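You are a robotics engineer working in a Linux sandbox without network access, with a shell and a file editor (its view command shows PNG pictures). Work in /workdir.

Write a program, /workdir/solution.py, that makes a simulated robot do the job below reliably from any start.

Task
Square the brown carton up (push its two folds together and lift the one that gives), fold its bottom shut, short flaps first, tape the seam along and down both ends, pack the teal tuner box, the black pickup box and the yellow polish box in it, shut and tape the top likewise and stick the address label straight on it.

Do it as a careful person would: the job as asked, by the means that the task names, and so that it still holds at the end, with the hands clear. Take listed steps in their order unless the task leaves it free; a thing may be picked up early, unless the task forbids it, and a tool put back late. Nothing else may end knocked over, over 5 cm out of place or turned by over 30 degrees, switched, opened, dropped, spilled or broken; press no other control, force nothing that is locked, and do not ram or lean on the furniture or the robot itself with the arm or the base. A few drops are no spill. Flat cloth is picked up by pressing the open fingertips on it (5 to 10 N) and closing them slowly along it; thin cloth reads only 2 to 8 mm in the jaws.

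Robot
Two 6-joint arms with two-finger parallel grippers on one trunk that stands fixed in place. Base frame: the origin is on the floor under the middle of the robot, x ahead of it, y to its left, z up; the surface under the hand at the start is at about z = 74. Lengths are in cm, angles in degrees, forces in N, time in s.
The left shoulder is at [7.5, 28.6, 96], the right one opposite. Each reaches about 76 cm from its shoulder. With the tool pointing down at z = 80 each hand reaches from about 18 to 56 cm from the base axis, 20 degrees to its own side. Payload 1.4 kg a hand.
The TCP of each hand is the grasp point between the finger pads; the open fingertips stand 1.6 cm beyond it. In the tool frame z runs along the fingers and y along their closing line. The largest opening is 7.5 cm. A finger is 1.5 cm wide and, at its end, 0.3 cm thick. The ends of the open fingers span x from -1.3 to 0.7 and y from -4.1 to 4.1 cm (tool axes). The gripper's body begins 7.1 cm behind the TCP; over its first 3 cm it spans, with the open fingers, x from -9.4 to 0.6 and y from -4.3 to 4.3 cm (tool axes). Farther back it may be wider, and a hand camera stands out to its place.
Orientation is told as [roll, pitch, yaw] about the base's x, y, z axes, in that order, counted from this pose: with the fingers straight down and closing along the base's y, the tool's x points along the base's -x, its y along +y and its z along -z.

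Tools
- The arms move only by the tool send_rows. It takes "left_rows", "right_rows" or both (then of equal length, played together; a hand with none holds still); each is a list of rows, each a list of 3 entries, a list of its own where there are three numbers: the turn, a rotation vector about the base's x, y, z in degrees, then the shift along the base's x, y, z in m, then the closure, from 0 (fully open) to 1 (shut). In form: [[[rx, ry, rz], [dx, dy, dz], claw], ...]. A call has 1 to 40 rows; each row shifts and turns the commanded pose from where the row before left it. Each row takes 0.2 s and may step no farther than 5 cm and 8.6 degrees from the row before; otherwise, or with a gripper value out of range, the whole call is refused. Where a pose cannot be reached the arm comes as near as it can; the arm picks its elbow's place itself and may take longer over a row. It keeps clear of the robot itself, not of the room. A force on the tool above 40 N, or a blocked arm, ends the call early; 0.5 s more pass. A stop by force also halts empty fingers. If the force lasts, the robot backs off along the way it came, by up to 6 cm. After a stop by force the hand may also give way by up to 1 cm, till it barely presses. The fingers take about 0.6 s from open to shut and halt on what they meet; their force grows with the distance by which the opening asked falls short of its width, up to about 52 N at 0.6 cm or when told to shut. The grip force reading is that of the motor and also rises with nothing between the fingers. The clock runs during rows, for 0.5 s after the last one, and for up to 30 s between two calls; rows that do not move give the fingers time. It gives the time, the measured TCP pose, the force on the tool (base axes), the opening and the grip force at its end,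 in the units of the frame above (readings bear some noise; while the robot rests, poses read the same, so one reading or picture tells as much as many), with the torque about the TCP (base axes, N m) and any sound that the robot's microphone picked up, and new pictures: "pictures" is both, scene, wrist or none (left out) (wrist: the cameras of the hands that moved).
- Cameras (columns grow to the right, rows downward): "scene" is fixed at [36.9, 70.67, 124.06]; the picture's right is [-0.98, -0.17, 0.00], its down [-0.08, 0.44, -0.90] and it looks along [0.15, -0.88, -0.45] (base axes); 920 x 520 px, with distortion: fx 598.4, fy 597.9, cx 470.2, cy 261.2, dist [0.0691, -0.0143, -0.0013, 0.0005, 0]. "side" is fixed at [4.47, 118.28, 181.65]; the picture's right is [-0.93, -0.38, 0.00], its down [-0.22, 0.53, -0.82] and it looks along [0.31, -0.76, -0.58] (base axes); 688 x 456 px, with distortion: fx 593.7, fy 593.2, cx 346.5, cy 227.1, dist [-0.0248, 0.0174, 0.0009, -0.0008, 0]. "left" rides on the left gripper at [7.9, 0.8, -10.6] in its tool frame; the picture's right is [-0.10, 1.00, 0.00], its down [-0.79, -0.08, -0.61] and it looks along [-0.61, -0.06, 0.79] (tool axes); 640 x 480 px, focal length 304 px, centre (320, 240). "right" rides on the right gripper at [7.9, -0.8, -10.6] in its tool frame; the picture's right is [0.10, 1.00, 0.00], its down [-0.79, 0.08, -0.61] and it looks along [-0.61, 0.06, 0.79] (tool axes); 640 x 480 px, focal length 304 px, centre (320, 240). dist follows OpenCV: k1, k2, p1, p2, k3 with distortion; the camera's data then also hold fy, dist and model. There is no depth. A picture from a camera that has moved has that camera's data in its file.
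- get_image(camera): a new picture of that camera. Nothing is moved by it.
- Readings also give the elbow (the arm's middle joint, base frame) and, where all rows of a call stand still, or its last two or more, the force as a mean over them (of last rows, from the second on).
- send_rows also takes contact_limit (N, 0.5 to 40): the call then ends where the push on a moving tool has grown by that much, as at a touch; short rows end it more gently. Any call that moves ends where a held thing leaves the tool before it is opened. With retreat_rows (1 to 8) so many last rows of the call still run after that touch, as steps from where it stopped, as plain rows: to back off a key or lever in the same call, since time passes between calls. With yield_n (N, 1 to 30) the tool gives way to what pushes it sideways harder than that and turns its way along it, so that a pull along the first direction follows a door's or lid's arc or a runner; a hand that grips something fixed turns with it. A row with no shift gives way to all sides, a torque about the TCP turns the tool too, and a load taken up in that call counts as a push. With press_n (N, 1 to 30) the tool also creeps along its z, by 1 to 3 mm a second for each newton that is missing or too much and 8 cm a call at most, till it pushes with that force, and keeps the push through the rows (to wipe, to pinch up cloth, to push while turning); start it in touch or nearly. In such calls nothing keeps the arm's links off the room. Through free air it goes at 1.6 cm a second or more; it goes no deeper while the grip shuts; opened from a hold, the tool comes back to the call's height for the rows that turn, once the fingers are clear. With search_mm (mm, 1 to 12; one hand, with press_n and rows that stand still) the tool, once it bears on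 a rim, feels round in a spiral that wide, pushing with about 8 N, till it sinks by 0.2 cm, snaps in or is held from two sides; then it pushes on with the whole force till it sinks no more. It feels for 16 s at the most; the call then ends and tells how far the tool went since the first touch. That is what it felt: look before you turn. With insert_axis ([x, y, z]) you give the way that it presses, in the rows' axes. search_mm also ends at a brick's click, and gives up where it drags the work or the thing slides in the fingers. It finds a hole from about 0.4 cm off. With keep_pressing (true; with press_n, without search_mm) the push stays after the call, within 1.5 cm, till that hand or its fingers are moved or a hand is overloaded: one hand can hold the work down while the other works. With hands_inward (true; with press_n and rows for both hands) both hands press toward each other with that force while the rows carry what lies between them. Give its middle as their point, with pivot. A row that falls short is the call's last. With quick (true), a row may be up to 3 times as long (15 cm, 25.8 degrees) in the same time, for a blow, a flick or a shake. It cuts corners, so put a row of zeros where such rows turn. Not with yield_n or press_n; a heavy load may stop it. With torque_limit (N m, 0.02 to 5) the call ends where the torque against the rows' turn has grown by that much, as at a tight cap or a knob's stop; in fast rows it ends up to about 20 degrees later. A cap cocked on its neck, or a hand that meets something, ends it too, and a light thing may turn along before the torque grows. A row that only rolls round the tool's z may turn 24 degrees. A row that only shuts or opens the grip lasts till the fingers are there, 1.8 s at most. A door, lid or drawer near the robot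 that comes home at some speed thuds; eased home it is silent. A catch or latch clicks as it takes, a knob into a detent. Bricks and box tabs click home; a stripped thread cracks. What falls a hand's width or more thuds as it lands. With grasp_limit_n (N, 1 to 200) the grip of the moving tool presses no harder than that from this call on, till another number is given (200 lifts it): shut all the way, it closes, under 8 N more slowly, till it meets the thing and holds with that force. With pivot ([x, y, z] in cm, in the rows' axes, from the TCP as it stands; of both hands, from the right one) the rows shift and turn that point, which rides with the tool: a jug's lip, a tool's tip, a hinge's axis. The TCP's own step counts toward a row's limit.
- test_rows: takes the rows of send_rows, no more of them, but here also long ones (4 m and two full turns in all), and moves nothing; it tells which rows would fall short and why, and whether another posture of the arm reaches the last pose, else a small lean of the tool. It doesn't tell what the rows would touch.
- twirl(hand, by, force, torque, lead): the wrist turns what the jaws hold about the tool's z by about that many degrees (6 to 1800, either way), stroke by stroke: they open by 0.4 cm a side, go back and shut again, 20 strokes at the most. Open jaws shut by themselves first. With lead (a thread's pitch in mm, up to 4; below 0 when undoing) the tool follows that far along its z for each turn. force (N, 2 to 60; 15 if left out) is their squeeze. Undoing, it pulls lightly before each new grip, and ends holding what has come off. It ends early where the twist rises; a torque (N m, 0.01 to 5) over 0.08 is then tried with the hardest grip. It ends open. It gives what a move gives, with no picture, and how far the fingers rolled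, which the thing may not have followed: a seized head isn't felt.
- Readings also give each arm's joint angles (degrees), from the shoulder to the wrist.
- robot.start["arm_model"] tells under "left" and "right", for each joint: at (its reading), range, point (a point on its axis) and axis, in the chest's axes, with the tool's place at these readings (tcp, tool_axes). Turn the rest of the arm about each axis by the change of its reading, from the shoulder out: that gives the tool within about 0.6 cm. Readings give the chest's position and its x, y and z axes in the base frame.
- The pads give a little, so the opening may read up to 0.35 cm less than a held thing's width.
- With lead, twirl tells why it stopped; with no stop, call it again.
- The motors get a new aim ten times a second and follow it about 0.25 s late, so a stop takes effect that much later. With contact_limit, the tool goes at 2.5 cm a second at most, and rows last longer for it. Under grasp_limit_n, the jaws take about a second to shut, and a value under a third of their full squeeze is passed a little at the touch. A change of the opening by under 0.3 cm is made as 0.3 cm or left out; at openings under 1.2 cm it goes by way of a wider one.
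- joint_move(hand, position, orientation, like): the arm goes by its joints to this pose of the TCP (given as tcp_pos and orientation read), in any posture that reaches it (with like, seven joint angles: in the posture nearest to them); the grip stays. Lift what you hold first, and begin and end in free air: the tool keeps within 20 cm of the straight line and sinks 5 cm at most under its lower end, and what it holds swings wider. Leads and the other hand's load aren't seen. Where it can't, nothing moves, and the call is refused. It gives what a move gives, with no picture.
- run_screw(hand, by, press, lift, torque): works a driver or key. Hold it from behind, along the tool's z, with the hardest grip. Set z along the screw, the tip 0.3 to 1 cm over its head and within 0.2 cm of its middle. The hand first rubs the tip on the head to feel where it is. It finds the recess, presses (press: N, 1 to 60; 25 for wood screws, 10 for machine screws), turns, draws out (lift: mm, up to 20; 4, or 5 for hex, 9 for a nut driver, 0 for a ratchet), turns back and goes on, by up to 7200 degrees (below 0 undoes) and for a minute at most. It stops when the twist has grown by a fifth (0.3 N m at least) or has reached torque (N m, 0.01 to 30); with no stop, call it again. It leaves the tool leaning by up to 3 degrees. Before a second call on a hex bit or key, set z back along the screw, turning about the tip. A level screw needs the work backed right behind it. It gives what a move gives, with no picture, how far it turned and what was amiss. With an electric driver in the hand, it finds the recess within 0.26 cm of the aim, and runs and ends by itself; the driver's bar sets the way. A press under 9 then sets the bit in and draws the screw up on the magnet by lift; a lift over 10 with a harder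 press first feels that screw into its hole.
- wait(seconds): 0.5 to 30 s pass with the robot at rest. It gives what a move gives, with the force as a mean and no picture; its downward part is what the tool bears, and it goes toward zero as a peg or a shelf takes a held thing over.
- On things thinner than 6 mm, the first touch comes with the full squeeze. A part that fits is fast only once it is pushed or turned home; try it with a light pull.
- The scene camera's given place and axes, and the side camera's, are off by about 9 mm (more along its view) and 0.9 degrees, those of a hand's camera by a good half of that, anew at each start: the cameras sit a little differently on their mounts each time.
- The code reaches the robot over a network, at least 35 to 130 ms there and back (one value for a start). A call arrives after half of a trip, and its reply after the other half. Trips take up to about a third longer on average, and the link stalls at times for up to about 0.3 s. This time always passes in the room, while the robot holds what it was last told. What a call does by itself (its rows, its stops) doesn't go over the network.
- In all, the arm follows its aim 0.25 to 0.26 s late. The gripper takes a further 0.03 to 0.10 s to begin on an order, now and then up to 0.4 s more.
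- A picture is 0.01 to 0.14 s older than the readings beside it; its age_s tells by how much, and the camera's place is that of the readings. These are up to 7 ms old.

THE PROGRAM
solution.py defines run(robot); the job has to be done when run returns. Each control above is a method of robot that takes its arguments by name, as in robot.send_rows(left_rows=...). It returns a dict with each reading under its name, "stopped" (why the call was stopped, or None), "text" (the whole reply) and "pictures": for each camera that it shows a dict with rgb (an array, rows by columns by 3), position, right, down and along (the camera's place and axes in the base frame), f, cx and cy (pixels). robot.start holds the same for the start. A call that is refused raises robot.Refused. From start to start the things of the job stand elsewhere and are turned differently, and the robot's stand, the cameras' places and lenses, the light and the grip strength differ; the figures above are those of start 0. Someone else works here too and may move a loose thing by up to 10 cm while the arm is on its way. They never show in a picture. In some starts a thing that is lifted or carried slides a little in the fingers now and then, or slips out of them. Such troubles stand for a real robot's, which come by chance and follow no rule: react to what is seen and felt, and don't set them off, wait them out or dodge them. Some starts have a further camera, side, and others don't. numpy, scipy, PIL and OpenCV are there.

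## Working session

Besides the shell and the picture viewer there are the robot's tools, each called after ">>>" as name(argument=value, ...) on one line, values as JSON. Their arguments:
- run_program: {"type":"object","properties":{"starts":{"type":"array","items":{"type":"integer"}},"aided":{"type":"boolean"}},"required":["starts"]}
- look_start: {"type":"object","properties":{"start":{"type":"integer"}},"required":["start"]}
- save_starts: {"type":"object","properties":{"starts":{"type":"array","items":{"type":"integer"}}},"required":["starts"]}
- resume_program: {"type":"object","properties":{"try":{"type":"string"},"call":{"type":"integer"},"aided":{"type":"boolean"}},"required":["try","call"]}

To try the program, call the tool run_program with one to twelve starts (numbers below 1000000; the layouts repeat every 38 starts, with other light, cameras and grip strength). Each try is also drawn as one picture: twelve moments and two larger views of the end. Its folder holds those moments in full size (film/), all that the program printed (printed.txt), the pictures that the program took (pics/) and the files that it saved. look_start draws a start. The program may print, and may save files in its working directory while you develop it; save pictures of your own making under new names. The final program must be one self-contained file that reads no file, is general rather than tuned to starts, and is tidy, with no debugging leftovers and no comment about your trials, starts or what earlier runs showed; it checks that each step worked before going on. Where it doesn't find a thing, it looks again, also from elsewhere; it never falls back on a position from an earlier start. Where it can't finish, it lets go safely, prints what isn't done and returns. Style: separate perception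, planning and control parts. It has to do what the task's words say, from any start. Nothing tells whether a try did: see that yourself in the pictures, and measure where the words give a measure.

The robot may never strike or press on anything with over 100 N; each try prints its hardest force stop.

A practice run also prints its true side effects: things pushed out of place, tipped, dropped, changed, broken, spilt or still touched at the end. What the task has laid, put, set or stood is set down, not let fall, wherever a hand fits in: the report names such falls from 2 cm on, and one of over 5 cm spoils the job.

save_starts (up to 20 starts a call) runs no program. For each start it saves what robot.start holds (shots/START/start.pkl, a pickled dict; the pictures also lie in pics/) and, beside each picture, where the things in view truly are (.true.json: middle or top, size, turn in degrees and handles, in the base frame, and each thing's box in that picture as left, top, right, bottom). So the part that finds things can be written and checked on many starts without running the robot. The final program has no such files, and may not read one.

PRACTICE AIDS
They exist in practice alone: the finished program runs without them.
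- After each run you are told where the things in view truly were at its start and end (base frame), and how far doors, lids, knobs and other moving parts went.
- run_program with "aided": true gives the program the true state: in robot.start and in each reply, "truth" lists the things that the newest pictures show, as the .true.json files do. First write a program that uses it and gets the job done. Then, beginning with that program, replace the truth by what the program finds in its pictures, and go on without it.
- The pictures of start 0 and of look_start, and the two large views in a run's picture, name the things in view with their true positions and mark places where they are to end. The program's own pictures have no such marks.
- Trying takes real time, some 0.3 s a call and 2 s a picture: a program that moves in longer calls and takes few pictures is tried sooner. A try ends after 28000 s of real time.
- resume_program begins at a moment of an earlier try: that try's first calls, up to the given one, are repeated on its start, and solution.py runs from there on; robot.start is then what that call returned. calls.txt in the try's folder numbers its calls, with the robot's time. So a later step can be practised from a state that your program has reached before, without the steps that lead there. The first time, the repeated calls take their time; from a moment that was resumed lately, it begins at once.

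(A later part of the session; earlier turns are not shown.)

```bash
cd /workdir && cat src/a_kin.py src/b_body.py src/d_things.py src/f_plan.py
```

```text
import functools
import itertools
import math
import numpy as np
import cv2
from scipy.spatial.distance import cdist
from scipy.spatial.transform import Rotation
from scipy.optimize import least_squares

# ---------------------------------------------------------------- geometry

X, Y, Z = np.eye(3)
TABLE_Z = 74.0
TOOL_DOWN = np.diag([-1.0, 1.0, -1.0])


def vec(*values):
    return np.array(values, float)


def unit(v):
    return np.asarray(v, float) / np.linalg.norm(v)


def turn(axis, degrees):
    x, y, z = axis
    n = math.sqrt(x * x + y * y + z * z)
    x, y, z = x / n, y / n, z / n
    c, s = math.cos(math.radians(degrees)), math.sin(math.radians(degrees))
    k = 1 - c
    return np.array([[c + x * x * k, x * y * k - z * s, x * z * k + y * s],
                     [x * y * k + z * s, c + y * y * k, y * z * k - x * s],
                     [x * z * k - y * s, y * z * k + x * s, c + z * z * k]])


def rotvec(R):
    return Rotation.from_matrix(R).as_rotvec(degrees=True)


def from_rotvec(v):
    return Rotation.from_rotvec(v, degrees=True).as_matrix()


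def from_rpy(rpy):
    return Rotation.from_euler("xyz", rpy, degrees=True).as_matrix() @ TOOL_DOWN


def to_rpy(R):
    return Rotation.from_matrix(R @ TOOL_DOWN).as_euler("xyz", degrees=True)


def tool_axes(along, camera_side):
    """Tool orientation with the fingers along one direction and the camera toward another."""
    z = unit(along)
    x = unit(camera_side - z * np.dot(camera_side, z))
    return np.column_stack([x, np.cross(z, x), z])


def wrap(degrees, period=360.0):
    return (degrees + period / 2) % period - period / 2


class Pose:
    """A rigid frame: position in cm and rotation matrix."""

    def __init__(self, p=(0, 0, 0), R=None):
        self.p = np.array(p, float)
        self.R = np.eye(3) if R is None else np.array(R, float)

    def __matmul__(self, other):
        return Pose(self.p + self.R @ other.p, self.R @ other.R)

    def __call__(self, *points):
        pts = np.asarray(points[0] if len(points) == 1 else points, float)
        return pts @ self.R.T + self.p

    def inv(self):
        return Pose(-self.R.T @ self.p, self.R.T)

    def shifted(self, d):
        return Pose(self.p + d, self.R)

    def advanced(self, d):
        return Pose(self.p + self.R[:, 2] * d, self.R)

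    def turned(self, axis, degrees, about=None):
        T = turn(axis, degrees)
        about = self.p if about is None else about
        return Pose(about + T @ (self.p - about), T @ self.R)

    def toward(self, other, s):
        return Pose(self.p + s * (other.p - self.p), from_rotvec(s * rotvec(other.R @ self.R.T)) @ self.R)

    def gap(self, other):
        return np.linalg.norm(self.p - other.p), np.linalg.norm(rotvec(other.R @ self.R.T))

    @property
    def yaw(self):
        return math.degrees(math.atan2(self.R[1, 0], self.R[0, 0]))


# ---------------------------------------------------------------- arm kinematics

JOINT_LOW = vec(-148, -88, 2, -88, 2, -118)
JOINT_HIGH = vec(173, 118, 175, 88, 178, 118)
SHOULDER_OUT, SHOULDER_Z, UPPER_ARM, FOREARM, FOREARM_BEND, WRIST_LINK = 2.0, 96.0, 26.4, 25.22, 13.76, 7.4
WRIST_IN_TOOL = vec(-4.4, 0.0, -16.65)
SIDE = {"left": 1.0, "right": -1.0}


def arm_base(hand):
    return vec(6.0, 30.0 * SIDE[hand], SHOULDER_Z)


def arm_points(hand, q):
    """Shoulder, elbow, the two wrist joints and the tool pose at the joint angles q."""
    s = SIDE[hand]
    heading = turn(Z, -s * q[0])
    shoulder = arm_base(hand) + heading @ X * SHOULDER_OUT
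    elbow = shoulder + heading @ turn(Y, q[1]) @ Z * UPPER_ARM
    wrist = elbow + heading @ turn(Y, q[1] + q[2] - FOREARM_BEND) @ Z * FOREARM
    link = heading @ turn(Y, q[1] + q[2] + q[3])
    centre = wrist + link @ Z * WRIST_LINK
    R = link @ turn(X, -s * (q[4] - 90)) @ turn(Z, -s * q[5])
    return shoulder, elbow, wrist, centre, Pose(centre - R @ WRIST_IN_TOOL, R)


def forward(hand, q):
    return arm_points(hand, q)[-1]


def solve_arm(hand, pose):
    """Joint angles of the elbow-up posture that comes nearest to a tool pose, and the cm of reach that are left."""
    s = SIDE[hand]
    w = pose(WRIST_IN_TOOL) - arm_base(hand)
    azimuth = math.degrees(math.atan2(w[1], w[0]))
    local = turn(Z, -azimuth) @ pose.R
    pitch = math.degrees(math.atan2(local[0, 2], local[2, 2])) % 360
    rest = turn(Y, -pitch) @ local
    swing = math.degrees(math.atan2(-rest[1, 2], rest[2, 2]))
    roll = math.degrees(math.atan2(-rest[0, 1], rest[0, 0]))
    r = math.hypot(w[0], w[1]) - SHOULDER_OUT - WRIST_LINK * math.sin(math.radians(pitch))
    h = w[2] - WRIST_LINK * math.cos(math.radians(pitch))
    c = max(-1.0, min(0.985, (r * r + h * h - UPPER_ARM ** 2 - FOREARM ** 2) / (2 * UPPER_ARM * FOREARM)))
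    bend = math.acos(c)
    q2 = math.degrees(math.atan2(r, h) - math.atan2(FOREARM * math.sin(bend), UPPER_ARM + FOREARM * c))
    q3 = math.degrees(bend) + FOREARM_BEND
    return vec(-s * azimuth, q2, q3, pitch - q2 - q3, 90 - s * swing, -s * roll), UPPER_ARM + FOREARM - math.hypot(r, h)


def inverse(hand, pose):
    return solve_arm(hand, pose)[0]


def joint_margin(hand, pose):
    """Degrees by which a pose stays inside the joint ranges (5 for each cm of reach left); negative beyond them."""
    q, reach = solve_arm(hand, pose)
    return float(min((q - JOINT_LOW).min(), (JOINT_HIGH - q).min(), 5 * reach))


# ---------------------------------------------------------------- the robot's shape

FINGER_PROFILE = vec((-6.6, -5.0, -3.5, -2.1, -0.8, 0.4, 1.6), (-9.5, -7.6, -5.6, -4.3, -3.0, -2.1, -1.3),
                     (2.4, 2.2, 1.6, 1.1, 0.63, 0.45, 0.25))
FINGER_SECTIONS = [(z, *(np.interp(z, FINGER_PROFILE[0], row) for row in FINGER_PROFILE[1:])) for z in np.linspace(1.6, -6.6, 12)]
FINGER_OUTLINE = np.array([(x, side * depth, z, side / 2) for z, low, thick in FINGER_SECTIONS
                           for x in np.linspace(low, 0.7, int(2.6 - low / 4)) for depth in (0.0, thick) for side in (-1, 1)])
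HOUSING = np.array(
    [(x, y, z) for x in np.linspace(-9.4, 0.6, 9) for y in np.linspace(-4.3, 4.3, 8) for z in (-7.1, -8.6, -10.1)
     if abs(y) > 4 or abs(x + 4.4) > 4]
    + [(-4.4 + 3 * math.cos(a), 3 * math.sin(a), z) for a in np.arange(8) * math.pi / 4 for z in (-12.5, -15, -17.5, -20)]
    + [(x, y, z) for x, z in ((9.6, -11.0), (8.3, -9.5), (8.3, -12.6), (6.8, -11.0)) for y in (-1.8, -0.6, 0.6, 1.8)]
    + [(x, 0.0, -11.0) for x in (1.8, 3.0, 4.2, 5.4)])
HAND_BULK = np.array([(-6.5, 0, -8.6, 4.6), (-2.0, 0, -8.6, 4.6), (-4.4, 0, -14, 3.5), (8.3, 0, -11, 2.3), (4, 0, -11, 2)])
FOREARM_BULK = np.array([(0, y, 0, 5.0) for y in (-3.8, 0, 3.8)] + [(-6, y, 2.5, 3.4) for y in (-1.5, 1.5)]
                        + [(-6, 0, z, 3.5) for z in (6, 9, 12, 15, 18, 21)])
WRIST_BULK = np.array([(0, 0, 0, 4.2), (-3, 0, 4, 3.6), (0, 0, WRIST_LINK, 3.3), (-4, 0, WRIST_LINK, 3.5), (-7, 0, WRIST_LINK, 3.6)])
FULL_GAP = 7.5
FINGERTIP = vec(-0.3, 0.0, 1.6)
FINGER_TAPER = np.maximum(1.0, 6.0 / (1.601 - FINGER_OUTLINE[:, 2]))


class Block:
    """An oriented box: the pose of its middle and its size."""

    def __init__(self, pose, size):
        self.pose = pose
        self.size = np.array(size, float)

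    def on(self, pose):
        return type(self)(pose @ self.pose, self.size)

    def corners(self):
        return self.pose(np.array(list(itertools.product((-0.5, 0.5), repeat=3))) * self.size)

    def distances(self, points):
        """Signed distances of points."""
        d = np.abs((points - self.pose.p) @ self.pose.R) - self.size / 2
        return np.sqrt((np.maximum(d, 0) ** 2).sum(axis=-1)) + np.minimum(d.max(axis=-1), 0)

    def crossed(self, points, eye):
        """Whether the block lies between points and an eye."""
        start, half = (points - self.pose.p) @ self.pose.R, np.maximum(self.size / 2 - 0.03, 0.005)
        way = (eye - self.pose.p) @ self.pose.R - start + 1e-9
        near, far = (-np.sign(way) * half - start) / way, (np.sign(way) * half - start) / way
        return np.maximum(near.max(axis=1), 0) < np.minimum(far.min(axis=1), 1)


class Drum(Block):
    """The cylinder that stands in a block."""

    def distances(self, points):
        local = (points - self.pose.p) @ self.pose.R
        out, up = np.hypot(local[..., 0], local[..., 1]) - self.size[0] / 2, np.abs(local[..., 2]) - self.size[2] / 2
        return np.hypot(np.maximum(out, 0), np.maximum(up, 0)) + np.minimum(np.maximum(out, up), 0)


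CARRIAGE = Block(Pose((-4.3, 0, -8.15)), (10.2, 10.6, 3.7))


def placed(balls, pose):
    return np.column_stack([pose(balls[:, :3]), balls[:, 3]])


class Posture:
    """An arm at given joint angles: its outline, and balls that fill it."""

    def __init__(self, hand, q, gap, load=None):
        self.hand, self.q = hand, q
        shoulder, elbow, wrist, centre, self.tool = arm_points(hand, q)
        forearm = Pose(elbow, turn(Z, -SIDE[hand] * q[0]) @ turn(Y, q[1] + q[2]))
        link = Pose(wrist, forearm.R @ turn(Y, q[3]))
        links = np.vstack([placed(FOREARM_BULK, forearm), placed(WRIST_BULK, link)])
        fingers = FINGER_OUTLINE[:, :3] + np.outer(FINGER_OUTLINE[:, 3], Y * gap)
        points = self.tool(np.vstack([fingers, HOUSING]))
        load = np.zeros((0, 4)) if load is None else load
        hand_balls, load = placed(HAND_BULK, self.tool), placed(load, self.tool)
        self.upper_arm = np.array([(*(shoulder + (elbow - shoulder) * t), 4.0) for t in np.linspace(-0.2, 0.9, 9)])
        self.outline = np.vstack([np.column_stack([points, np.zeros(len(points))]), links, load])
        self.front = np.vstack([np.column_stack([points[:len(fingers)], np.full(len(fingers), 0.1)]), hand_balls, load])
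        self.bulk = np.vstack([self.front, links, self.upper_arm])


class Sweep:
    """The space that an arm fills in several postures."""

    def __init__(self, postures):
        self.bulk = np.vstack([posture.bulk for posture in postures])


def ball_gap(some, others):
    return float((cdist(some[:, :3], others[:, :3]) - some[:, None, 3] - others[None, :, 3]).min())


# ---------------------------------------------------------------- the things' shapes

CARTON, GUN, LABEL = "brown carton", "tape gun", "address label"
CARD = 0.34
FLAP = 8.1
WALL_HALF = vec(11.17, 8.17)
HINGE_HEIGHT = (4.7, 5.1)
SHUT_HEIGHT = HINGE_HEIGHT[1] + CARD / 2
OPEN_HEIGHT = HINGE_HEIGHT[1] + FLAP
LEFT_FOLD, CREASE, RIGHT_FOLD = -11.0, 11.0, 27.0
FLAT_CARTON = Block(Pose(((LEFT_FOLD + RIGHT_FOLD) / 2, 0, 0.6)), (RIGHT_FOLD - LEFT_FOLD, 2 * OPEN_HEIGHT, 1.2))


class Carton:
    """The opened carton. Its frame lies in the middle of the walls, x along the seam and z toward the upper end.
    With shear, the long wall on the side of y is ahead of the other."""

    def __init__(self, pose, shear=0.0, below=OPEN_HEIGHT):
        self.pose, self.shear, self.below = pose, shear, below

    @property
    def ground(self):
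        return self.pose @ Pose(-Z * self.below)

    def wall(self, axis, side):
        """Frame in the middle of a wall, y upward and z out of it. Axis 0 has the short walls."""
        skew = turn(Z, -self.shear)
        middle, out = (X * side * WALL_HALF[0], skew @ X * side) if axis == 0 else (skew @ Y * side * WALL_HALF[1], Y * side)
        return self.pose @ Pose(middle, np.column_stack([np.cross(Z, out), Z, out]))

    def flap(self, axis, side, angle):
        """Frame on an upper flap's hinge, y along the flap and z out of its outer face."""
        return self.wall(axis, side) @ Pose(Y * HINGE_HEIGHT[axis], turn(X, -angle))

    def flap_block(self, axis, side, angle):
        return Block(self.flap(axis, side, angle) @ Pose((0, FLAP / 2, 0)), (2 * WALL_HALF[1 - axis] - 2 * CARD, FLAP, CARD))

    def wall_block(self, axis, side):
        """A wall, with its lower flap while that is open."""
        low = min(self.below, HINGE_HEIGHT[axis] + FLAP)
        return Block(self.wall(axis, side) @ Pose(Y * (HINGE_HEIGHT[axis] - low) / 2), (2 * WALL_HALF[1 - axis], HINGE_HEIGHT[axis] + low, CARD))

    def blocks(self, short=0.0, long=0.0):
        """Walls and upper flaps, these folded in by the given angles (one for both, or one for each side)."""
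        return [block for axis, angles in enumerate((short, long)) for side, angle in zip((1, -1), np.broadcast_to(angles, 2))
                for block in (self.wall_block(axis, side), self.flap_block(axis, side, angle))]

    def hull(self, above=OPEN_HEIGHT):
        size = 2 * WALL_HALF + CARD + (2 * WALL_HALF[1] * abs(math.sin(math.radians(self.shear))), 0)
        return Block(self.pose @ Pose((0, 0, (above - self.below) / 2)), (*size, above + self.below))


def standing(frame, below, shear=0.0):
    """The carton as it stands on a level frame."""
    return Carton(frame @ Pose(Z * below), shear, below)


def lying(frame, shear=0.0):
    """The carton as it lies on its front wall, its middle over a level frame. Its bottom is the upper end."""
    return Carton(frame @ Pose(Z * (WALL_HALF[1] * math.cos(math.radians(shear)) + CARD / 2), turn(X, 90)), shear)


ROLL = vec(3.7, 0.9, 0.0)
ROLLER = vec(14.15, -5.05, 0.0)
ROLLER_RADIUS = 1.2
GUN_WIDTH = 5.8
GUN_WEIGHT = 3.0
GUN_MIDDLE = vec(0.5, -1.0, 0.0)
HANDLE_Y = -1.7
GUN_BALLS = np.array([(*(ROLL + turn(Z, a) @ X * 3.3 + Z * z), 2.1) for a in range(0, 360, 45) for z in (-1, 1)]
                     + [(x, HANDLE_Y, 0, 1.7) for x in (-14, -11.5, -9, -6.5, -4)]
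                     + [(x, y, z, 1.3) for x, y in ((14.15, -5.05), (12.7, -2.8), (10.5, -4)) for z in (-1.6, 1.6)])
GUN_BLOCKS = [Drum(Pose(ROLL - Z * 0.2), (10.8, 10.8, 5.4)), Block(Pose((11.8, -3.6, -0.2)), (7.2, 5.4, 5.4)),
              Block(Pose((2, -2.5, -2.4)), (12, 5, 1)), Block(Pose((-8.7, HANDLE_Y, 0)), (13, 2.1, 3.0))]

BOXES = {"teal tuner box": vec(11.0, 5.5, 4.0), "black pickup box": vec(11.5, 5.0, 3.5), "yellow polish box": vec(8.5, 4.0, 3.5)}
LABEL_SIZE = vec(11.4, 7.6, 0.02)
LABEL_HEIGHT = 7.5
FEEDER = Block(Pose((2.8, 0, -3.8)), (10.8, 11.6, 7.4))
LEAFLET = Block(Pose(R=turn(Y, 30)) @ Pose((0.2, 0, 15.4)), (0.4, 42, 30))


# ---------------------------------------------------------------- planning: room for the arms

JOINT_STIFFNESS = vec(330, 380, 400, 18, 11.5, 11.5)
JOINT_GIVE = np.degrees(1 / JOINT_STIFFNESS) + GEAR_GIVE
BODY = [Block(Pose((-1, 0, 86)), (37.6, 120, 8.4)), Block(Pose((0, 0, 100)), (12, 12, 120))]
WAY_LOW, WAY_HIGH = vec(-90, -50, 30, -85, 6, -114), vec(130, 114, 171, 85, 174, 114)


class Trouble(Exception):
    """A step could not be done."""


class Aim:
    """Where a tool is to be, with what force one of its points is to push there, and how wide its jaws stand."""

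    def __init__(self, pose, push=(0, 0, 0), point=FINGERTIP, gap=None):
        self.pose, self.push, self.point, self.gap = pose, np.array(push, float), np.array(point, float), gap

    @classmethod
    def at(cls, place, axes, point=FINGERTIP, push=(0, 0, 0), gap=None):
        return cls(Pose(place - axes @ point, axes), push, point, gap)

    @property
    def place(self):
        return self.pose(self.point)

    def changed(self, **parts):
        return Aim(**{**vars(self), **parts})

    def away(self, shift):
        """The same aim, shifted and pushing on nothing."""
        return self.changed(pose=self.pose.shifted(shift), push=(0, 0, 0))

    def toward(self, other, s):
        def between(a, b):
            return a + s * (b - a)

        gap = other.gap if self.gap is None or other.gap is None else between(self.gap, other.gap)
        return Aim.at(between(self.place, other.place), self.pose.toward(other.pose, s).R, between(self.point, other.point),
                      between(self.push, other.push), gap)

    def posture(self, hand, load=None):
        return Posture(hand, inverse(hand, self.pose), self.gap or 0.0, load)

    def margin(self, hand):
        """Degrees by which the joints stay inside their ranges, also with what they have to be commanded on for the push."""
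        margin = joint_margin(hand, self.pose)
        if margin < 0 or not self.push.any():
            return margin
        q = inverse(hand, self.pose)
        q = q + joint_torques(hand, q, self.push, self.place) * JOINT_GIVE
        return min(margin, (q - JOINT_LOW).min() + 3, (JOINT_HIGH - q).min() + 3)


class Room:
    """The obstacles round the arms, and free ways between them."""

    def __init__(self):
        self.blocks = {"table": [Block(Pose((60, 0, TABLE_Z - 20)), (200, 200, 40))]}
        self.random = np.random.default_rng(0)

    def put(self, name, pose):
        self.blocks[name] = [block.on(pose) for block in THINGS[name].blocks]

    def having(self, name, blocks):
        """Another room, in which one thing takes up other blocks."""
        room = Room()
        room.blocks = {**self.blocks, name: blocks}
        return room

    def bound(self, table, leaflet, gun):
        """Notes the wall at the table's right end, the instruction board, and the other work that lies beyond the tape gun."""
        near, right, _ = table.corners()[0]
        beyond = Pose((near + 33, gun.p[1] + 59, TABLE_Z))
        self.blocks["surroundings"] = [Block(Pose((50, right - 21, 100)), (200, 40, 200)), Block(beyond, (66, 100, 8)),
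                                       Block(leaflet @ LEAFLET.pose @ Pose(X * 3), LEAFLET.size + X * 6),
                                       Block(beyond @ LEAFLET.pose @ Pose(X * 3), (6, 100, 30))]

    def obstacles(self, ignore=()):
        return [block for name, blocks in self.blocks.items() if name not in ignore for block in blocks]

    def space(self, points, ignore=()):
        """Least distance of some points from what stands on and about the table."""
        return float(min(block.distances(points).min() for block in self.obstacles(("table", *ignore)) + BODY))

    def clearance(self, posture, other=None, ignore=(), touched=()):
        """Least distance of an arm from the obstacles, itself and the other arm. Fingertips may meet touched blocks."""
        points, radii = posture.outline[:, :3], posture.outline[:, 3]
        gaps = [(block.distances(points) - radii).min() for block in self.obstacles(ignore)]
        body = min((block.distances(points) - radii).min() for block in BODY)
        gaps.append(min(body + 1.0, 8 * body + 1.0))
        for block in touched:
            distances = block.distances(points) - radii
            distances[:len(FINGER_TAPER)] = np.where(FINGER_TAPER > 10, 10, distances[:len(FINGER_TAPER)] * FINGER_TAPER)
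            gaps.append(distances.min())
        gaps.append(ball_gap(posture.front, posture.upper_arm) - 1.5)
        if other is not None:
            gaps.append(ball_gap(posture.bulk, other.bulk))
        return float(min(gaps))

    def ease(self, hand, aim, other=None, load=None, ignore=(), touched=()):
        """How well an arm takes an aim: its clearance in cm, or less where a joint nears its end."""
        reach = aim.margin(hand) / 5
        if reach < 0.6:
            return reach - 5
        room = self.clearance(aim.posture(hand, load), other, ignore, touched)
        return min(reach, room, 3.0) + 0.05 * min(reach, 7.0) + 0.05 * min(room, 6.0)

    def rank(self, hand, options, others=None, load=None, ignore=(), touched=None, least=0.8, enough=4.0):
        """Of options (penalty, aims in a list or in named stages) the one that the arm takes with most ease: that ease and its aims."""
        best, chosen = -math.inf, (-math.inf, None)
        for penalty, stages in options:
            worst, aims = enough, sum(stages.values(), []) if isinstance(stages, dict) else stages
            for k in sorted(range(len(aims)), key=lambda k: -abs(2 * k - len(aims))):
                if worst - penalty <= best or worst < least:
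                    break
                other = others[k] if isinstance(others, list) else others
                worst = min(worst, self.ease(hand, aims[k], other, load, ignore, touched[k] if touched else ()))
            if worst - penalty > best and worst >= least:
                best, chosen = worst - penalty, (worst, stages)
        return chosen

    def choose(self, hand, options, *others, **conditions):
        aims = self.rank(hand, options, *others, **conditions)[1]
        if aims is None:
            raise Trouble(f"the {hand} hand has no room to work")
        return aims

    def route(self, hand, start, goal, gap, other=None, load=None, ignore=()):
        """Joint angles of the corners of a free way from start to goal; it keeps a margin, less so near its ends."""
        def room_at(q):
            return self.clearance(Posture(hand, q, gap, load), other, ignore)

        def free(a, b, margin):
            count = int(np.abs(b - a).max() / 3) + 1
            for k in sorted(range(1, count + 1), key=lambda k: -(k & -k)):
                q = a + (b - a) * k / count
                if room_at(q) < min([margin] + [have + margin / 30 * np.abs(q - end).max() for end, have in ends]):
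                    return False
            return True

        ends = [(q, room_at(q) - 0.2) for q in (start, goal)]
        for margin in (2.5, 1.4, 0.6):
            way = self.explore(hand, start, goal, functools.partial(free, margin=margin))
            if way:
                return way
        raise Trouble(f"no free way for the {hand} arm")

    def explore(self, hand, start, goal, free):
        """Grows a tree of free steps from each end till they meet."""
        if free(start, goal):
            return [goal]
        trees = [[(start, None)], [(goal, None)]]
        for attempt in range(1000):
            tree, facing = trees[attempt % 2], trees[1 - attempt % 2]
            if attempt % 4 < 2:
                node = tree[self.random.integers(len(tree))]
                target = inverse(hand, forward(hand, node[0]).shifted(self.random.normal((0, 0, 5), 4)))
            else:
                target = start + (goal - start) * self.random.random() + self.random.normal(size=6) * (15 + attempt / 20)
                node = min(tree, key=lambda item: np.linalg.norm(item[0] - target))
                target = node[0] + (target - node[0]) * self.random.choice((0.3, 1.0))
            if (np.clip(target, WAY_LOW, WAY_HIGH) != target).any() or not free(node[0], target):
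                continue
            tree.append((target, node))
            nearest = min(facing, key=lambda item: np.linalg.norm(item[0] - target))
            if free(target, nearest[0]):
                way = self.branch(tree[-1])[::-1] + self.branch(nearest)
                return self.shortened(way[::-1] if attempt % 2 else way, free)[1:]
        return None

    @staticmethod
    def branch(node):
        return [node[0]] + (Room.branch(node[1]) if node[1] else [])

    @staticmethod
    def shortened(way, free):
        for _ in range(5):
            k = 1
            while k < len(way) - 1:
                nearer = (2 * way[k] + way[k - 1] + way[k + 1]) / 4
                if free(way[k - 1], way[k + 1]):
                    del way[k]
                    continue
                if free(way[k - 1], nearer) and free(nearer, way[k + 1]):
                    way[k] = nearer
                k += 1
        return way
```

```bash
cd /workdir && cat src/g_ctl.py src/g_eyes.py src/h9_job.py src/x_dev.py exp/e41.py exp/all.py exp/e43.py
```

```text
# ---------------------------------------------------------------- control: moving the arms

OTHER = {"left": "right", "right": "left"}
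JOINT_LAG = vec(0.07, 0.12, 0.08, 0.33, 0.27, 0.32)
JOINT_DROOP = vec(-0.07, 0.13, -0.02, -0.04, -0.05, -0.05)


class Arms:
    """Moves both arms in true coordinates, by way of their models."""

    def __init__(self, robot, room):
        self.robot, self.room, self.reply = robot, room, robot.start
        self.models = {hand: ArmModel(hand) for hand in SIDE}
        self.opening = {hand: self.gap(hand) for hand in SIDE}
        self.load = {hand: None for hand in SIDE}
        self.weight = {hand: (0.0, FINGERTIP) for hand in SIDE}
        self.command, self.aim, self.trim, self.lag = {}, {}, {}, {}
        for hand in SIDE:
            self.rebase(hand)

    def rebase(self, hand):
        """Takes the place where an arm stands as its command."""
        self.command[hand] = Pose(self.reply[hand + "_tcp_pos"], from_rpy(self.reply[hand + "_orientation"]))
        self.trim[hand], self.lag[hand] = np.zeros(6), np.zeros(6)
        self.aim[hand] = Aim(self.pose(hand), gap=self.opening[hand])

    def recalibrate(self, models):
        self.models = models
        for hand in SIDE:
            self.aim[hand] = Aim(self.pose(hand), gap=self.opening[hand])

    def readings(self, hand):
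        return np.delete(np.array(self.reply[hand + "_joint angles"], float), 2)

    def angles(self, hand):
        """The readings, less what the gears give under the tool's load."""
        q = self.readings(hand)
        if not (self.weight[hand][0] or hand in self.aim and self.aim[hand].push.any()):
            return q
        own = weight_torques(hand, q)
        borne = np.radians(inverse(hand, self.command[hand]) - q - self.lag[hand] + JOINT_DROOP) * JOINT_STIFFNESS
        return q + gear_errors(own - borne) - gear_errors(own)

    def pose(self, hand):
        return self.models[hand].tool(self.angles(hand))

    def gap(self, hand):
        return float(self.reply[hand + "_finger_gap"])

    def force(self, hand):
        return np.array(self.reply[hand + "_force"], float)

    def posture(self, hand):
        return Posture(hand, inverse(hand, self.pose(hand)), self.gap(hand), self.load[hand])

    def carrying(self, hand, q):
        weight, middle = self.weight[hand]
        return joint_torques(hand, q, Z * weight, forward(hand, q)(middle))

    def commands_for(self, hand, track):
        """The poses to command so that the soft, rubbing joints follow a list of aims."""
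        commands, last = [self.command[hand]], self.models[hand].readings(self.aim[hand].pose)
        for aim in track:
            q = self.models[hand].readings(aim.pose)
            self.lag[hand], last = np.clip(self.lag[hand] + q - last, -JOINT_LAG, JOINT_LAG), q
            torques = joint_torques(hand, q, aim.push, forward(hand, q)(aim.point)) + self.carrying(hand, q)
            q = q + torques * JOINT_GIVE + self.lag[hand] + self.trim[hand] - JOINT_DROOP
            commands.append(forward(hand, np.clip(q, JOINT_LOW + 0.7, JOINT_HIGH - 0.7)))
        return commands

    def play(self, tracks, **options):
        """Plays lists of aims, one aim a row. Returns whether all rows ran."""
        commands = {hand: self.commands_for(hand, track) for hand, track in tracks.items()}
        rows = {hand: [] for hand in tracks}
        for k in range(len(next(iter(tracks.values())))):
            steps = {hand: (poses[k + 1].p - poses[k].p, rotvec(poses[k + 1].R @ poses[k].R.T)) for hand, poses in commands.items()}
            parts = int(max(max(np.linalg.norm(shift) / 4.8, np.linalg.norm(spin) / 8.3) for shift, spin in steps.values())) + 1
            for hand, (shift, spin) in steps.items():
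                if tracks[hand][k].gap is not None:
                    self.opening[hand] = tracks[hand][k].gap
                claw = float(np.clip(1 - self.opening[hand] / FULL_GAP, 0, 1))
                rows[hand] += [[(spin / parts).tolist(), (shift / parts / 100).tolist(), claw]] * parts
        count = len(next(iter(rows.values())))
        calls = math.ceil(count / 40)
        for k in range(calls):
            part = slice(k * count // calls, (k + 1) * count // calls)
            self.reply = self.robot.send_rows(**{hand + "_rows": rows[hand][part] for hand in rows}, **options)
            if self.reply["stopped"] or "out of reach" in self.reply["text"]:
                for hand in tracks:
                    self.opening[hand] = FULL_GAP * (1 - rows[hand][part][0][2])
                    self.rebase(hand)
                return False
        for hand, track in tracks.items():
            self.command[hand], self.aim[hand] = commands[hand][-1], track[-1].changed(gap=self.opening[hand])
        return True

    def move(self, goals, pace=2.5, rest=0, **options):
        """Moves along straight lines through a pose or aim, or a list of them, for each hand; pace is in cm a row."""
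        goals = {hand: [g if isinstance(g, Aim) else Aim(g) for g in (goal if isinstance(goal, list) else [goal])]
                 for hand, goal in goals.items()}
        tracks = {hand: [self.aim[hand]] for hand in goals}
        for k in range(max(map(len, goals.values()))):
            legs = {hand: (tracks[hand][-1], aims[min(k, len(aims) - 1)]) for hand, aims in goals.items()}
            length = max(max(a.pose.gap(b.pose)[0], a.pose.gap(b.pose)[1] / 3, np.linalg.norm(a.push - b.push) / 5)
                         for a, b in legs.values())
            count = max(1, math.ceil(length / pace))
            for hand, (a, b) in legs.items():
                tracks[hand] += [a.toward(b, (n + 1) / count) for n in range(count)]
        return self.play({hand: track[1:] + track[-1:] * rest for hand, track in tracks.items()}, **options)

    def grip(self, hand, gap, **options):
        return self.play({hand: [self.aim[hand].changed(gap=gap)] * 2}, **options)

    def withdraw(self, hand, distance):
        """Draws a hand back along its fingers."""
        aim = self.aim[hand]
        return self.move({hand: aim.away(-aim.pose.R[:, 2] * distance)}, 2.0)

    def travel(self, hand, goal, ignore=(), pace=4.0):
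        """Takes one arm to an aim by a free way."""
        if joint_margin(hand, goal.pose) < 1:
            raise Trouble(f"a place is out of the {hand} arm's reach")
        for _ in range(2):
            way = [inverse(hand, self.aim[hand].pose)]
            way += self.room.route(hand, way[0], inverse(hand, goal.pose), max(self.gap(hand), goal.gap or 0),
                                   self.posture(OTHER[hand]), self.load[hand], ignore)
            track = []
            for a, b in zip(way, way[1:]):
                shift, spin = forward(hand, a).gap(forward(hand, b))
                count = math.ceil(max(shift * 1.1, spin / 1.9, np.abs(b - a).max() / 2) / pace + 0.01)
                track += [Aim(forward(hand, a + (b - a) * (n + 1) / count)) for n in range(count)]
            track[len(track) // 3:] = [aim.changed(gap=goal.gap) for aim in track[len(track) // 3:]]
            self.trim[hand] = np.zeros(6)
            if self.play({hand: track + [goal]}):
                return
        raise Trouble(f"the {hand} arm was stopped on its way")

    def place(self, hand):
        return self.pose(hand)(self.aim[hand].point)

    def miss(self, hand):
        return self.place(hand) - self.aim[hand].place

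    def relax(self, hand):
        """Stops a hand's push, where it is."""
        self.move({hand: self.aim[hand].away(self.miss(hand))}, 1.0)

    def strain(self, hand):
        q = self.readings(hand)
        carried = np.degrees(self.carrying(hand, q) / JOINT_STIFFNESS)
        return inverse(hand, self.command[hand]) - q - carried - self.trim[hand] - self.lag[hand] + JOINT_DROOP

    def felt(self, hand):
        """The force with which the tool pushes, from how far the joints give way."""
        q = self.readings(hand)
        give = [np.degrees(joint_torques(hand, q, axis, forward(hand, q)(self.aim[hand].point)) / JOINT_STIFFNESS) for axis in (X, Y, Z)]
        return np.linalg.lstsq((np.array(give) / JOINT_LAG).T, self.strain(hand) / JOINT_LAG, rcond=None)[0]

    def stray(self, hand):
        """By how much a hand misses its aim, other than along its push."""
        miss, push = self.miss(hand), self.aim[hand].push
        return miss - push * (push @ miss) / max(push @ push, 1e-6)

    def settle(self, *hands, within=0.15):
        """Makes up for what is left of the joints' friction and of a load's weight."""
        for _ in range(3):
            off = [hand for hand in hands if np.linalg.norm(self.stray(hand)) > within]
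            if not off:
                return
            for hand in off:
                goal = self.aim[hand].pose.shifted(self.miss(hand) - self.stray(hand))
                self.trim[hand] = np.clip(self.trim[hand] + 0.7 * (inverse(hand, goal) - inverse(hand, self.pose(hand))), -4, 4)
            self.play({hand: [self.aim[hand]] for hand in off})

    def look(self, hand, slack=9):
        picture = self.robot.get_image(camera=hand)["pictures"][hand]
        in_the_way = np.vstack([self.posture(OTHER[hand]).bulk, self.posture(hand).upper_arm])
        return View(hand, picture, self.angles(hand), self.gap(hand), self.models[hand], in_the_way, slack)


# ---------------------------------------------------------------- control: looking

SURVEY = ((34, -30, 100, -10, -5, 40), (36, -28, 104, -30, 15, 70), (48, -12, 98, 10, -25, 60), (28, -6, 90, -30, -15, 80),
          (42, -4, 96, 0, -45, 15), (44, -26, 98, 0, -35, -10), (34, -12, 104, 0, -18, 0), (32, -2, 96, 10, -20, -55),
          (34, 0, 108, 20, 10, -65), (36, -24, 90, 30, 15, -90), (32, -28, 106, 20, 0, -90), (42, -22, 106, 10, -20, -40))
UNSEEN = [Block(Pose((60, 0, TABLE_Z + 4)), (200, 200, 10)), Block(Pose((50, -62, 100)), (200, 40, 200)),
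          Block(Pose((50, 0, TABLE_Z), turn(Y, 24)) @ Pose((10, 0, 14)), (20, 200, 30))]
SIGHT = unit(vec(0, -0.3, 1))


def mirrored(hand, x, y, z, roll, pitch, yaw, gap=None):
    """An aim that is given for the right hand, for either hand."""
    s = -SIDE[hand]
    return Aim(Pose((x, s * y, z), from_rpy((s * roll, pitch, s * yaw))), gap=gap)


REST = {hand: mirrored(hand, 30, -32, 104, 0, -20, 0) for hand in SIDE}


def sight_options(hand, mount, target, distance, heading, drop, gap, here):
    """Ways to get a target into the free part of the hand's picture, seen about along a heading and from a height angle."""
    upright = tool_axes(SIGHT, X).T
    for swing, more, roll, back in itertools.product((0, -20, 20, -40, 40, -60, 60), (0, 12, -12, 25), range(-90, 91, 30), (0, 5)):
        way = turn(Z, heading + swing) @ turn(Y, drop + more) @ X
        axes = tool_axes(way, turn(Z, heading + swing) @ Y) @ turn(Z, roll) @ upright
        pose = Pose(target - way * (distance + back), axes) @ mount.inv()
        yield abs(swing) / 50 + abs(more) / 25 + back / 10 + here.gap(pose)[1] / 200, [Aim(pose, gap=gap)]


class Eyes:
    """Takes pictures with the hands' cameras and keeps track of where the things are."""

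    def __init__(self, arms):
        self.arms, self.room = arms, arms.room
        self.places, self.table, self.carton = {}, None, None

    def survey(self):
        """Looks over the table from many sides, learns the arms' errors from the pictures and finds the things."""
        arms, views = self.arms, []
        self.room.blocks["surroundings"] = UNSEEN
        for hand in SIDE:
            arms.travel(hand, REST[hand])
        for hand in SIDE:
            for spot in SURVEY:
                arms.travel(hand, mirrored(hand, *spot, FULL_GAP))
                views.append(arms.look(hand, slack=31))
            arms.travel(hand, REST[hand])
        arms.recalibrate(calibrate(views, match_features(views)))
        self.table = find_table(views)
        for name, thing in THINGS.items():
            self.note(name, find(thing, views, self.table) or self.seek(name))
        self.room.bound(self.table, find_leaflet(views, self.table), self.places[GUN])

    def note(self, name, pose):
        self.places[name] = pose
        self.room.put(name, pose)
        return pose

    def forget(self, name):
        self.places.pop(name, None)
        self.room.blocks.pop(name, None)

    def screens(self, *shown):
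        return self.room.obstacles(("table", "surroundings", *shown))

    def look_at(self, hand, target, distance, heading=None, drop=52):
        """A view of a place; unless a heading is given, from the hand's own side."""
        arms = self.arms
        heading = Pose(R=tool_axes(Z, target - arm_base(hand))).yaw if heading is None else heading
        options = sight_options(hand, arms.models[hand].mount, target, distance, heading, drop, arms.opening[hand], arms.pose(hand))
        aims = self.room.choose(hand, sorted(options, key=lambda option: option[0]), arms.posture(OTHER[hand]), arms.load[hand], least=2.0, enough=2.6)
        arms.travel(hand, aims[0])
        return arms.look(hand)

    def seek(self, name):
        """Looks over the whole table for a thing, with whichever hands are free to."""
        views = []
        hands = sorted(SIDE, key=lambda hand: (hand == "left") != (name == GUN))
        for hand in (hand for hand in hands if self.arms.aim[hand].push @ Z > -1):
            for x, y in ((35, 32), (55, 28), (45, 5), (30, 12)):
                try:
                    views.append(self.look_at(hand, vec(x, SIDE[hand] * y, TABLE_Z), 34))
                except Trouble:
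                    continue
            self.arms.travel(hand, REST[hand])
            pose = find(THINGS[name], views, self.table, self.screens(name)) if views else None
            if pose:
                return pose
        raise Trouble(f"the {name} is not to be seen")

    def locate(self, name, views):
        """Where a thing lies now: near where it was, as some views show, or else wherever further looks find it."""
        thing, last = THINGS[name], self.places[name]
        fit = Fit(thing.shape, views, self.screens(name))
        pose = fit.search(last, 1, 5)
        if fit.agreement(pose)[0] > 1.25 * SOUND_FIT:
            return self.note(name, pose)
        hand = views[0].hand
        wider = [self.look_at(hand, last.p, 32, heading) for heading in (None, 60 * SIDE[hand])]
        return self.note(name, find(thing, views + wider, self.table, self.screens(name)) or self.seek(name))

    def stays(self, name, *hands):
        """Whether a thing still lies where it was, as the hands see it from where they are."""
        last, before = self.places[name], [self.arms.aim[hand] for hand in hands]
        shift, spin = last.gap(self.locate(name, [self.arms.look(hand) for hand in hands]))
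        if shift < 0.9 and spin < 4:
            self.note(name, last)
        return self.places[name] is last and all(aim is self.arms.aim[hand] for aim, hand in zip(before, hands))

    def refresh(self, name, hand):
        """Looks at a thing that a hand has just let go of."""
        self.locate(name, [self.arms.look(hand)])

    def inspect(self, build, guess, flaps=(0, 0), hands=tuple(SIDE), shears=(3, 16)):
        """Looks at the opened carton, which build makes for a shear in a level frame. Returns that frame and the shear."""
        middle, views = (guess @ build(0).pose).p, []
        for distance, heading, reach, swing in ((36, 50, 3, 10), (42, 10, 12, 40)):
            views += [self.look_at(hand, middle, distance, -SIDE[hand] * heading) for hand in hands]
            pose, shear, agreement = fit_carton(build, guess, views, flaps, self.screens(CARTON), reach, swing, shears)
            if agreement > SOUND_CARTON:
                return pose, shear
        raise Trouble("the carton is not as it should be")

    def expect(self, carton, above=OPEN_HEIGHT):
        self.places.pop(CARTON, None)
        self.carton, self.room.blocks[CARTON] = carton, [carton.hull(above)]
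        return carton

    def tube(self, middle):
        """The level frame under the middle of the lying carton, and its shear."""
        self.expect(lying(middle))
        middle, shear = self.inspect(functools.partial(lying, Pose()), middle, shears=(4, 18, 32))
        self.expect(lying(middle, shear))
        return middle, shear

    def standing(self, flaps=(0, 0), **ways):
        """The carton, which stands about where it was expected."""
        below, above = self.carton.below, SHUT_HEIGHT + FLAP * max(0, math.cos(math.radians(np.hstack(flaps).min())))
        self.expect(self.carton, above)
        frame, shear = self.inspect(functools.partial(standing, Pose(), below), self.carton.ground, flaps, **ways)
        return self.expect(standing(frame, below, shear), above)


# ---------------------------------------------------------------- the job

class Job:
    def __init__(self, robot):
        self.eyes = Eyes(Arms(robot, Room()))
        self.arms, self.room = self.eyes.arms, self.eyes.room
        self.squaring, self.carrying, self.folding = Squaring(self.eyes), Carrying(self.eyes), Folding(self.eyes)
        self.taping, self.packing, self.labelling = Taping(self.eyes), Packing(self.eyes), Labelling(self.eyes)
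        self.bench = self.lying = self.gun_home = self.aside = None

    def look_round(self):
        self.eyes.survey()
        self.bench, self.gun_home = plan_work_place(self.room, self.eyes.table), self.eyes.places[GUN]

    def square_up(self):
        self.lying = self.squaring.true_up(self.squaring.square())

    def stand_up(self):
        for _ in range(3):
            if self.carrying.stand_up(self.lying, self.bench.p):
                return self.carrying.shift(self.bench)
            self.lying = self.squaring.true_up(self.lying)
        raise Trouble("the hands do not get hold of it")

    def fold(self):
        self.aside = self.folding.shut()

    def tape(self):
        self.taping.pick_up()
        self.taping.tape(self.aside)
        self.taping.lay_down()
        self.eyes.standing(SHUT, shears=[0])

    def turn_over(self):
        self.carrying.turn_over(self.bench.p)
        self.carrying.shift(self.bench)

    def pack(self):
        self.arms.travel("left", REST["left"])
        for name in BOXES:
            self.packing.pack(name)
        self.eyes.standing(shears=[0])

    def label(self):
        self.arms.travel("left", REST["left"])
        style, spot = self.labelling.peel()
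        self.labelling.lay(style, spot)
        self.labelling.press(spot)

    def tidy_up(self):
        self.taping.swing([self.gun_home])
        for hand in SIDE:
            self.arms.travel(hand, REST[hand])


# ---- development helpers (not part of the final program)
import time, pickle, os, traceback
np.set_printoptions(precision=1, suppress=True, linewidth=200)
_LOG = open("log.txt", "w")
def log(*a):
    print(*[round(float(x), 2) if isinstance(x, (float, np.floating)) else x for x in a], file=_LOG, flush=True)
_KINDS = {c.__name__: c for c in (Pose, Block, Drum, Aim, ArmModel, Carton)}
def plain(o):
    if type(o).__name__ in _KINDS: return {"__k": type(o).__name__, **{k: plain(v) for k, v in vars(o).items()}}
    if isinstance(o, dict): return {k: plain(v) for k, v in o.items()}
    if isinstance(o, (list, tuple)): return type(o)(plain(v) for v in o)
    return o
def unplain(o):
    if isinstance(o, dict) and "__k" in o:
        r = object.__new__(_KINDS[o["__k"]]); vars(r).update({k: unplain(v) for k, v in o.items() if k != "__k"}); return r
    if isinstance(o, dict): return {k: unplain(v) for k, v in o.items()}
    if isinstance(o, (list, tuple)): return type(o)(unplain(v) for v in o)
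    return o
def _data(o): return {k: plain(v) for k, v in vars(o).items() if k not in ("robot", "room", "arms", "eyes", "reply", "random", "views") and not isinstance(v, Skill) and not callable(v) or isinstance(v, Pose)}
def _parts(job): return dict(job=job, arms=job.arms, room=job.room, eyes=job.eyes, **{k: v for k, v in vars(job).items() if isinstance(v, Skill)})
class Spy:
    def __init__(s, robot):
        s.robot, s.start, s.Refused, s.n, s.truth, s.arms, s.wall, s.offset = robot, robot.start, robot.Refused, 0, {}, None, None, np.zeros(3)
        s.take(robot.start); s.dump = open("replies.pkl", "wb"); s.shots = open("shots.pkl", "wb"); s.pics = 0
    def take(s, r):
        for t in r.get("truth", []) or []:
            s.truth[t["name"]] = dict(t, n=s.n)
            if t["name"].endswith("wall"): s.axis = np.array(t["axis"]); s.wall = round(180 - t["now"], 1) if "back" in t["name"] else t["now"]
    def get_image(s, **k):
        r = s.robot.get_image(**k); s.n += 1; s.take(r); return r
    def wait(s, **k):
        s.n += 1; return s.robot.wait(**k)
    def send_rows(s, **k):
        r = s.robot.send_rows(**k); s.n += 1; s.take(r)
        pickle.dump((s.n, {a: b for a, b in r.items() if a != "pictures"}, dict(s.truth)), s.dump); s.dump.flush()
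        line = f"#{s.n} t{r['t']:.0f}"
        for h in SIDE:
            if h + "_rows" in k:
                P = s.arms.models[h].tool(np.delete(np.array(r[h + "_joint angles"], float), 2))
                line += f" {h[0]} {P(FINGERTIP)} F{np.linalg.norm(r[h + '_force']):.0f} g{r[h + '_finger_gap']}"
        extra = [l[:160] for l in r["text"].split("\n") if l and not l.startswith(("t:", "left_", "right_", "chest", "left joints", "right joints", "truth", "stops so far"))]
        log(line, "w", s.wall, r["stopped"] or "", *extra)
        return r
    def carton(s):
        c = s.truth["brown carton"]; ey = -unit(s.axis); ex = turn(Z, c["yaw"]) @ X; ex = unit(ex - ey * (ex @ ey)); ez = np.cross(ex, ey)
        w = math.radians(s.wall)
        return Pose(np.array(c["centre"]) + s.offset + ez * (0.17 + 8 * math.sin(w)) + ex * 8 * math.cos(w), np.column_stack([ex, -ez, ey]))
    def state(s, cam="scene"):
        if cam: s.get_image(camera=cam)
        T = s.truth
        if "brown carton" not in T or s.wall is None: return
        K = s.carton(); now = lambda end: [round(T.get(f"brown carton {w} {end} flap", {}).get("now", -99)) for w in ("left", "right", "front", "back")]
        log("   TRUE", K.p, round(K.yaw % 180, 1), "up", round(math.degrees(math.acos(np.clip(K.R[2, 2], -1, 1)))), "wall", s.wall, "B", now("bottom"), "T", now("top"))
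def watch(cls, name, after=None, before=None):
    f = getattr(cls, name)
    def g(self, *a, **k):
        if before: before(self, *a, **k)
        r = f(self, *a, **k)
        if after: after(self, r, *a, **k)
        return r
    setattr(cls, name, g)
def watch_fn(name, after):
    f = globals()[name]
    def g(*a, **k):
        t = time.process_time(); r = f(*a, **k); after(r, time.process_time() - t, *a, **k); return r
    globals()[name] = g
TRUE_NAMES = {CARTON: ("brown carton", 0, 360), GUN: ("red tape gun", 0, 360), LABEL: ("address label", 90, 360), **{n: (n, 0, 180) for n in BOXES}}
def rig(robot, resume=None):
    spy = Spy(robot); job = Job(spy); spy.arms = job.arms
    if resume:
        state = pickle.load(open("/workdir/runs/" + resume + ".pkl", "rb")); spy.n, spy.offset = state["n"], state["offset"]; spy.truth = {**state["truth"], **spy.truth}
        for k, o in _parts(job).items(): vars(o).update(unplain(state.get(k, {})))
    def shot(arms, v, *a, **k):
        pickle.dump(dict(n=spy.n, hand=v.hand, readings=v.readings, gap=v.gap, balls=v.balls, f=v.f, centre=v.centre, errors=arms.models[v.hand].errors,
                         jpg=cv2.imencode(".png", v.rgb)[1] if spy.n < 0 else None, truth=dict(spy.truth), offset=spy.offset), spy.shots); spy.shots.flush()
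    watch(Arms, "look", shot)
    def noted(eyes, r, name, pose):
        tn, dy, per = TRUE_NAMES[name]; t = spy.truth.get(tn)
        if t: log("   note", name, pose.p[:2], round(pose.yaw), "err", (pose.p - t["centre"] - spy.offset)[:2], round(wrap(pose.yaw - t["yaw"] - dy, per), 1))
    watch(Eyes, "note", noted)
    def surveyed(eyes, r):
        d = [eyes.places[n].p - spy.truth[t[0]]["centre"] for n, t in TRUE_NAMES.items() if t[0] in spy.truth]
        if d: spy.offset = np.median(d, axis=0) * (1, 1, 0)
        log("   offset", spy.offset, "table", eyes.table.corners()[0, :2], [np.round(m.errors[:6], 1) for m in eyes.arms.models.values()])
    watch(Eyes, "survey", surveyed)
    watch_fn("find_leaflet", lambda r, t, views, table: pickle.dump((dict(leaflet=(r.p, r.R), table=table.corners()[0, :2]), spy.truth), open("world.pkl", "wb")))
    def fitted(r, t, build, guess, views, *a):
        K = r[0] @ build(r[1]).pose; log("   SEEN", K.p, round(K.yaw % 180, 1), "shear", r[1], "agree", r[2], "views", len(views), "cpu", t); spy.state(None)
    watch_fn("fit_carton", fitted)
    watch(Fit, "agreement", lambda fit, r, pose: spy.n > 70 and len(fit.shape.spots) and log("   agree", np.round(np.array(r) * 100)))
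    return spy, job
def play(spy, job, steps):
    for step in steps.split():
        pickle.dump(dict({k: _data(o) for k, o in _parts(job).items()}, n=spy.n, offset=spy.offset, truth=spy.truth), open(f"{step}.pkl", "wb"))
        log("==", step, "from call", spy.n, "cpu", round(time.process_time()))
        try: getattr(job, step.rstrip("2"))()
        except Trouble as e:
            log("!! TROUBLE", e, [f"{f.name}:{f.lineno}" for f in traceback.extract_tb(e.__traceback__)[1:]]); print("trouble in", step, e); spy.state(); return False
        except Exception:
            log(traceback.format_exc()); raise
    pickle.dump(dict({k: _data(o) for k, o in _parts(job).items()}, n=spy.n, offset=spy.offset, truth=spy.truth), open("end.pkl", "wb"))
    log("== end from call", spy.n, "cpu", round(time.process_time())); print("all done"); return True
ALL = "look_round square_up stand_up fold tape turn_over pack fold2 tape2 label tidy_up"
def hooks(spy, job):
    watch(Squaring, "spread", lambda s, r: (log("   spread", r), spy.state()))
    watch_fn("plan_clamp", lambda r, t, *a: log("   clamp", *[np.round(10 * unit(a[3].push) @ a[3].pose.R) for a in r[0].values()], "->", r[1].pose.p[:2], round(r[1].pose.yaw), "cpu", t))
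    watch_fn("plan_shift", lambda r, t, room, c, goal: log("   shift", r[0], c.pose.p[:2], round(c.pose.yaw), "->", r[2].pose.p[:2], round(r[2].pose.yaw), "tool z", r[1][1].pose.R[:, 2], "cpu", t))
    watch_fn("plan_swing", lambda r, t, *a: log("   swing", r[1](ROLL)[:2], round(r[1].yaw), "cpu", t))
    watch_fn("plan_work_place", lambda r, t, *a: log("   bench", r.p[:2], round(r.yaw), "cpu", t))
    for name in ("short_flaps", "far_flap", "long_flaps", "hold_down"):
        watch(Folding, name, lambda s, r, *a, name=name: (log("   after", name, *[s.arms.miss(h) for h in SIDE]), spy.state()))
    watch(Taping, "stroke", lambda s, r, aims: (log("   stroke miss", s.eyes.carton.pose.R.T @ s.arms.miss("left"), "R", s.eyes.carton.pose.R.T @ s.arms.miss("right")), spy.state()))
    def ends(s, r):
        K = s.eyes.carton.pose
        for hand, x, heading in (("right", -9, K.yaw + 20), ("left", 9, K.yaw - 130)):
            try: s.eyes.look_at(hand, K(x, 0, 3), 26, heading, 45)
            except Trouble as e: log("   no look", e)
    watch(Taping, "lay_down", ends)
    watch(Packing, "put_in", lambda s, r, name, aims: name in spy.truth and log("   in carton", name, s.eyes.carton.pose.inv()(spy.truth[name]["centre"] + spy.offset), spy.truth[name].get("tilt")))
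    def label(s, r, *a):
        spy.get_image(camera="scene"); t = spy.truth.get("address label"); K = s.eyes.carton.pose
        if t: log("   label", K.inv()(t["centre"] + spy.offset), wrap(t["yaw"] + 90 - K.yaw, 180), t.get("tilt"))
    for name in ("peel", "lay", "press"): watch(Labelling, name, label)
def run(robot):
    spy, job = rig(robot); hooks(spy, job); play(spy, job, ALL)
def run(robot):
    spy, job = rig(robot); hooks(spy, job); play(spy, job, "look_round square_up stand_up")
```

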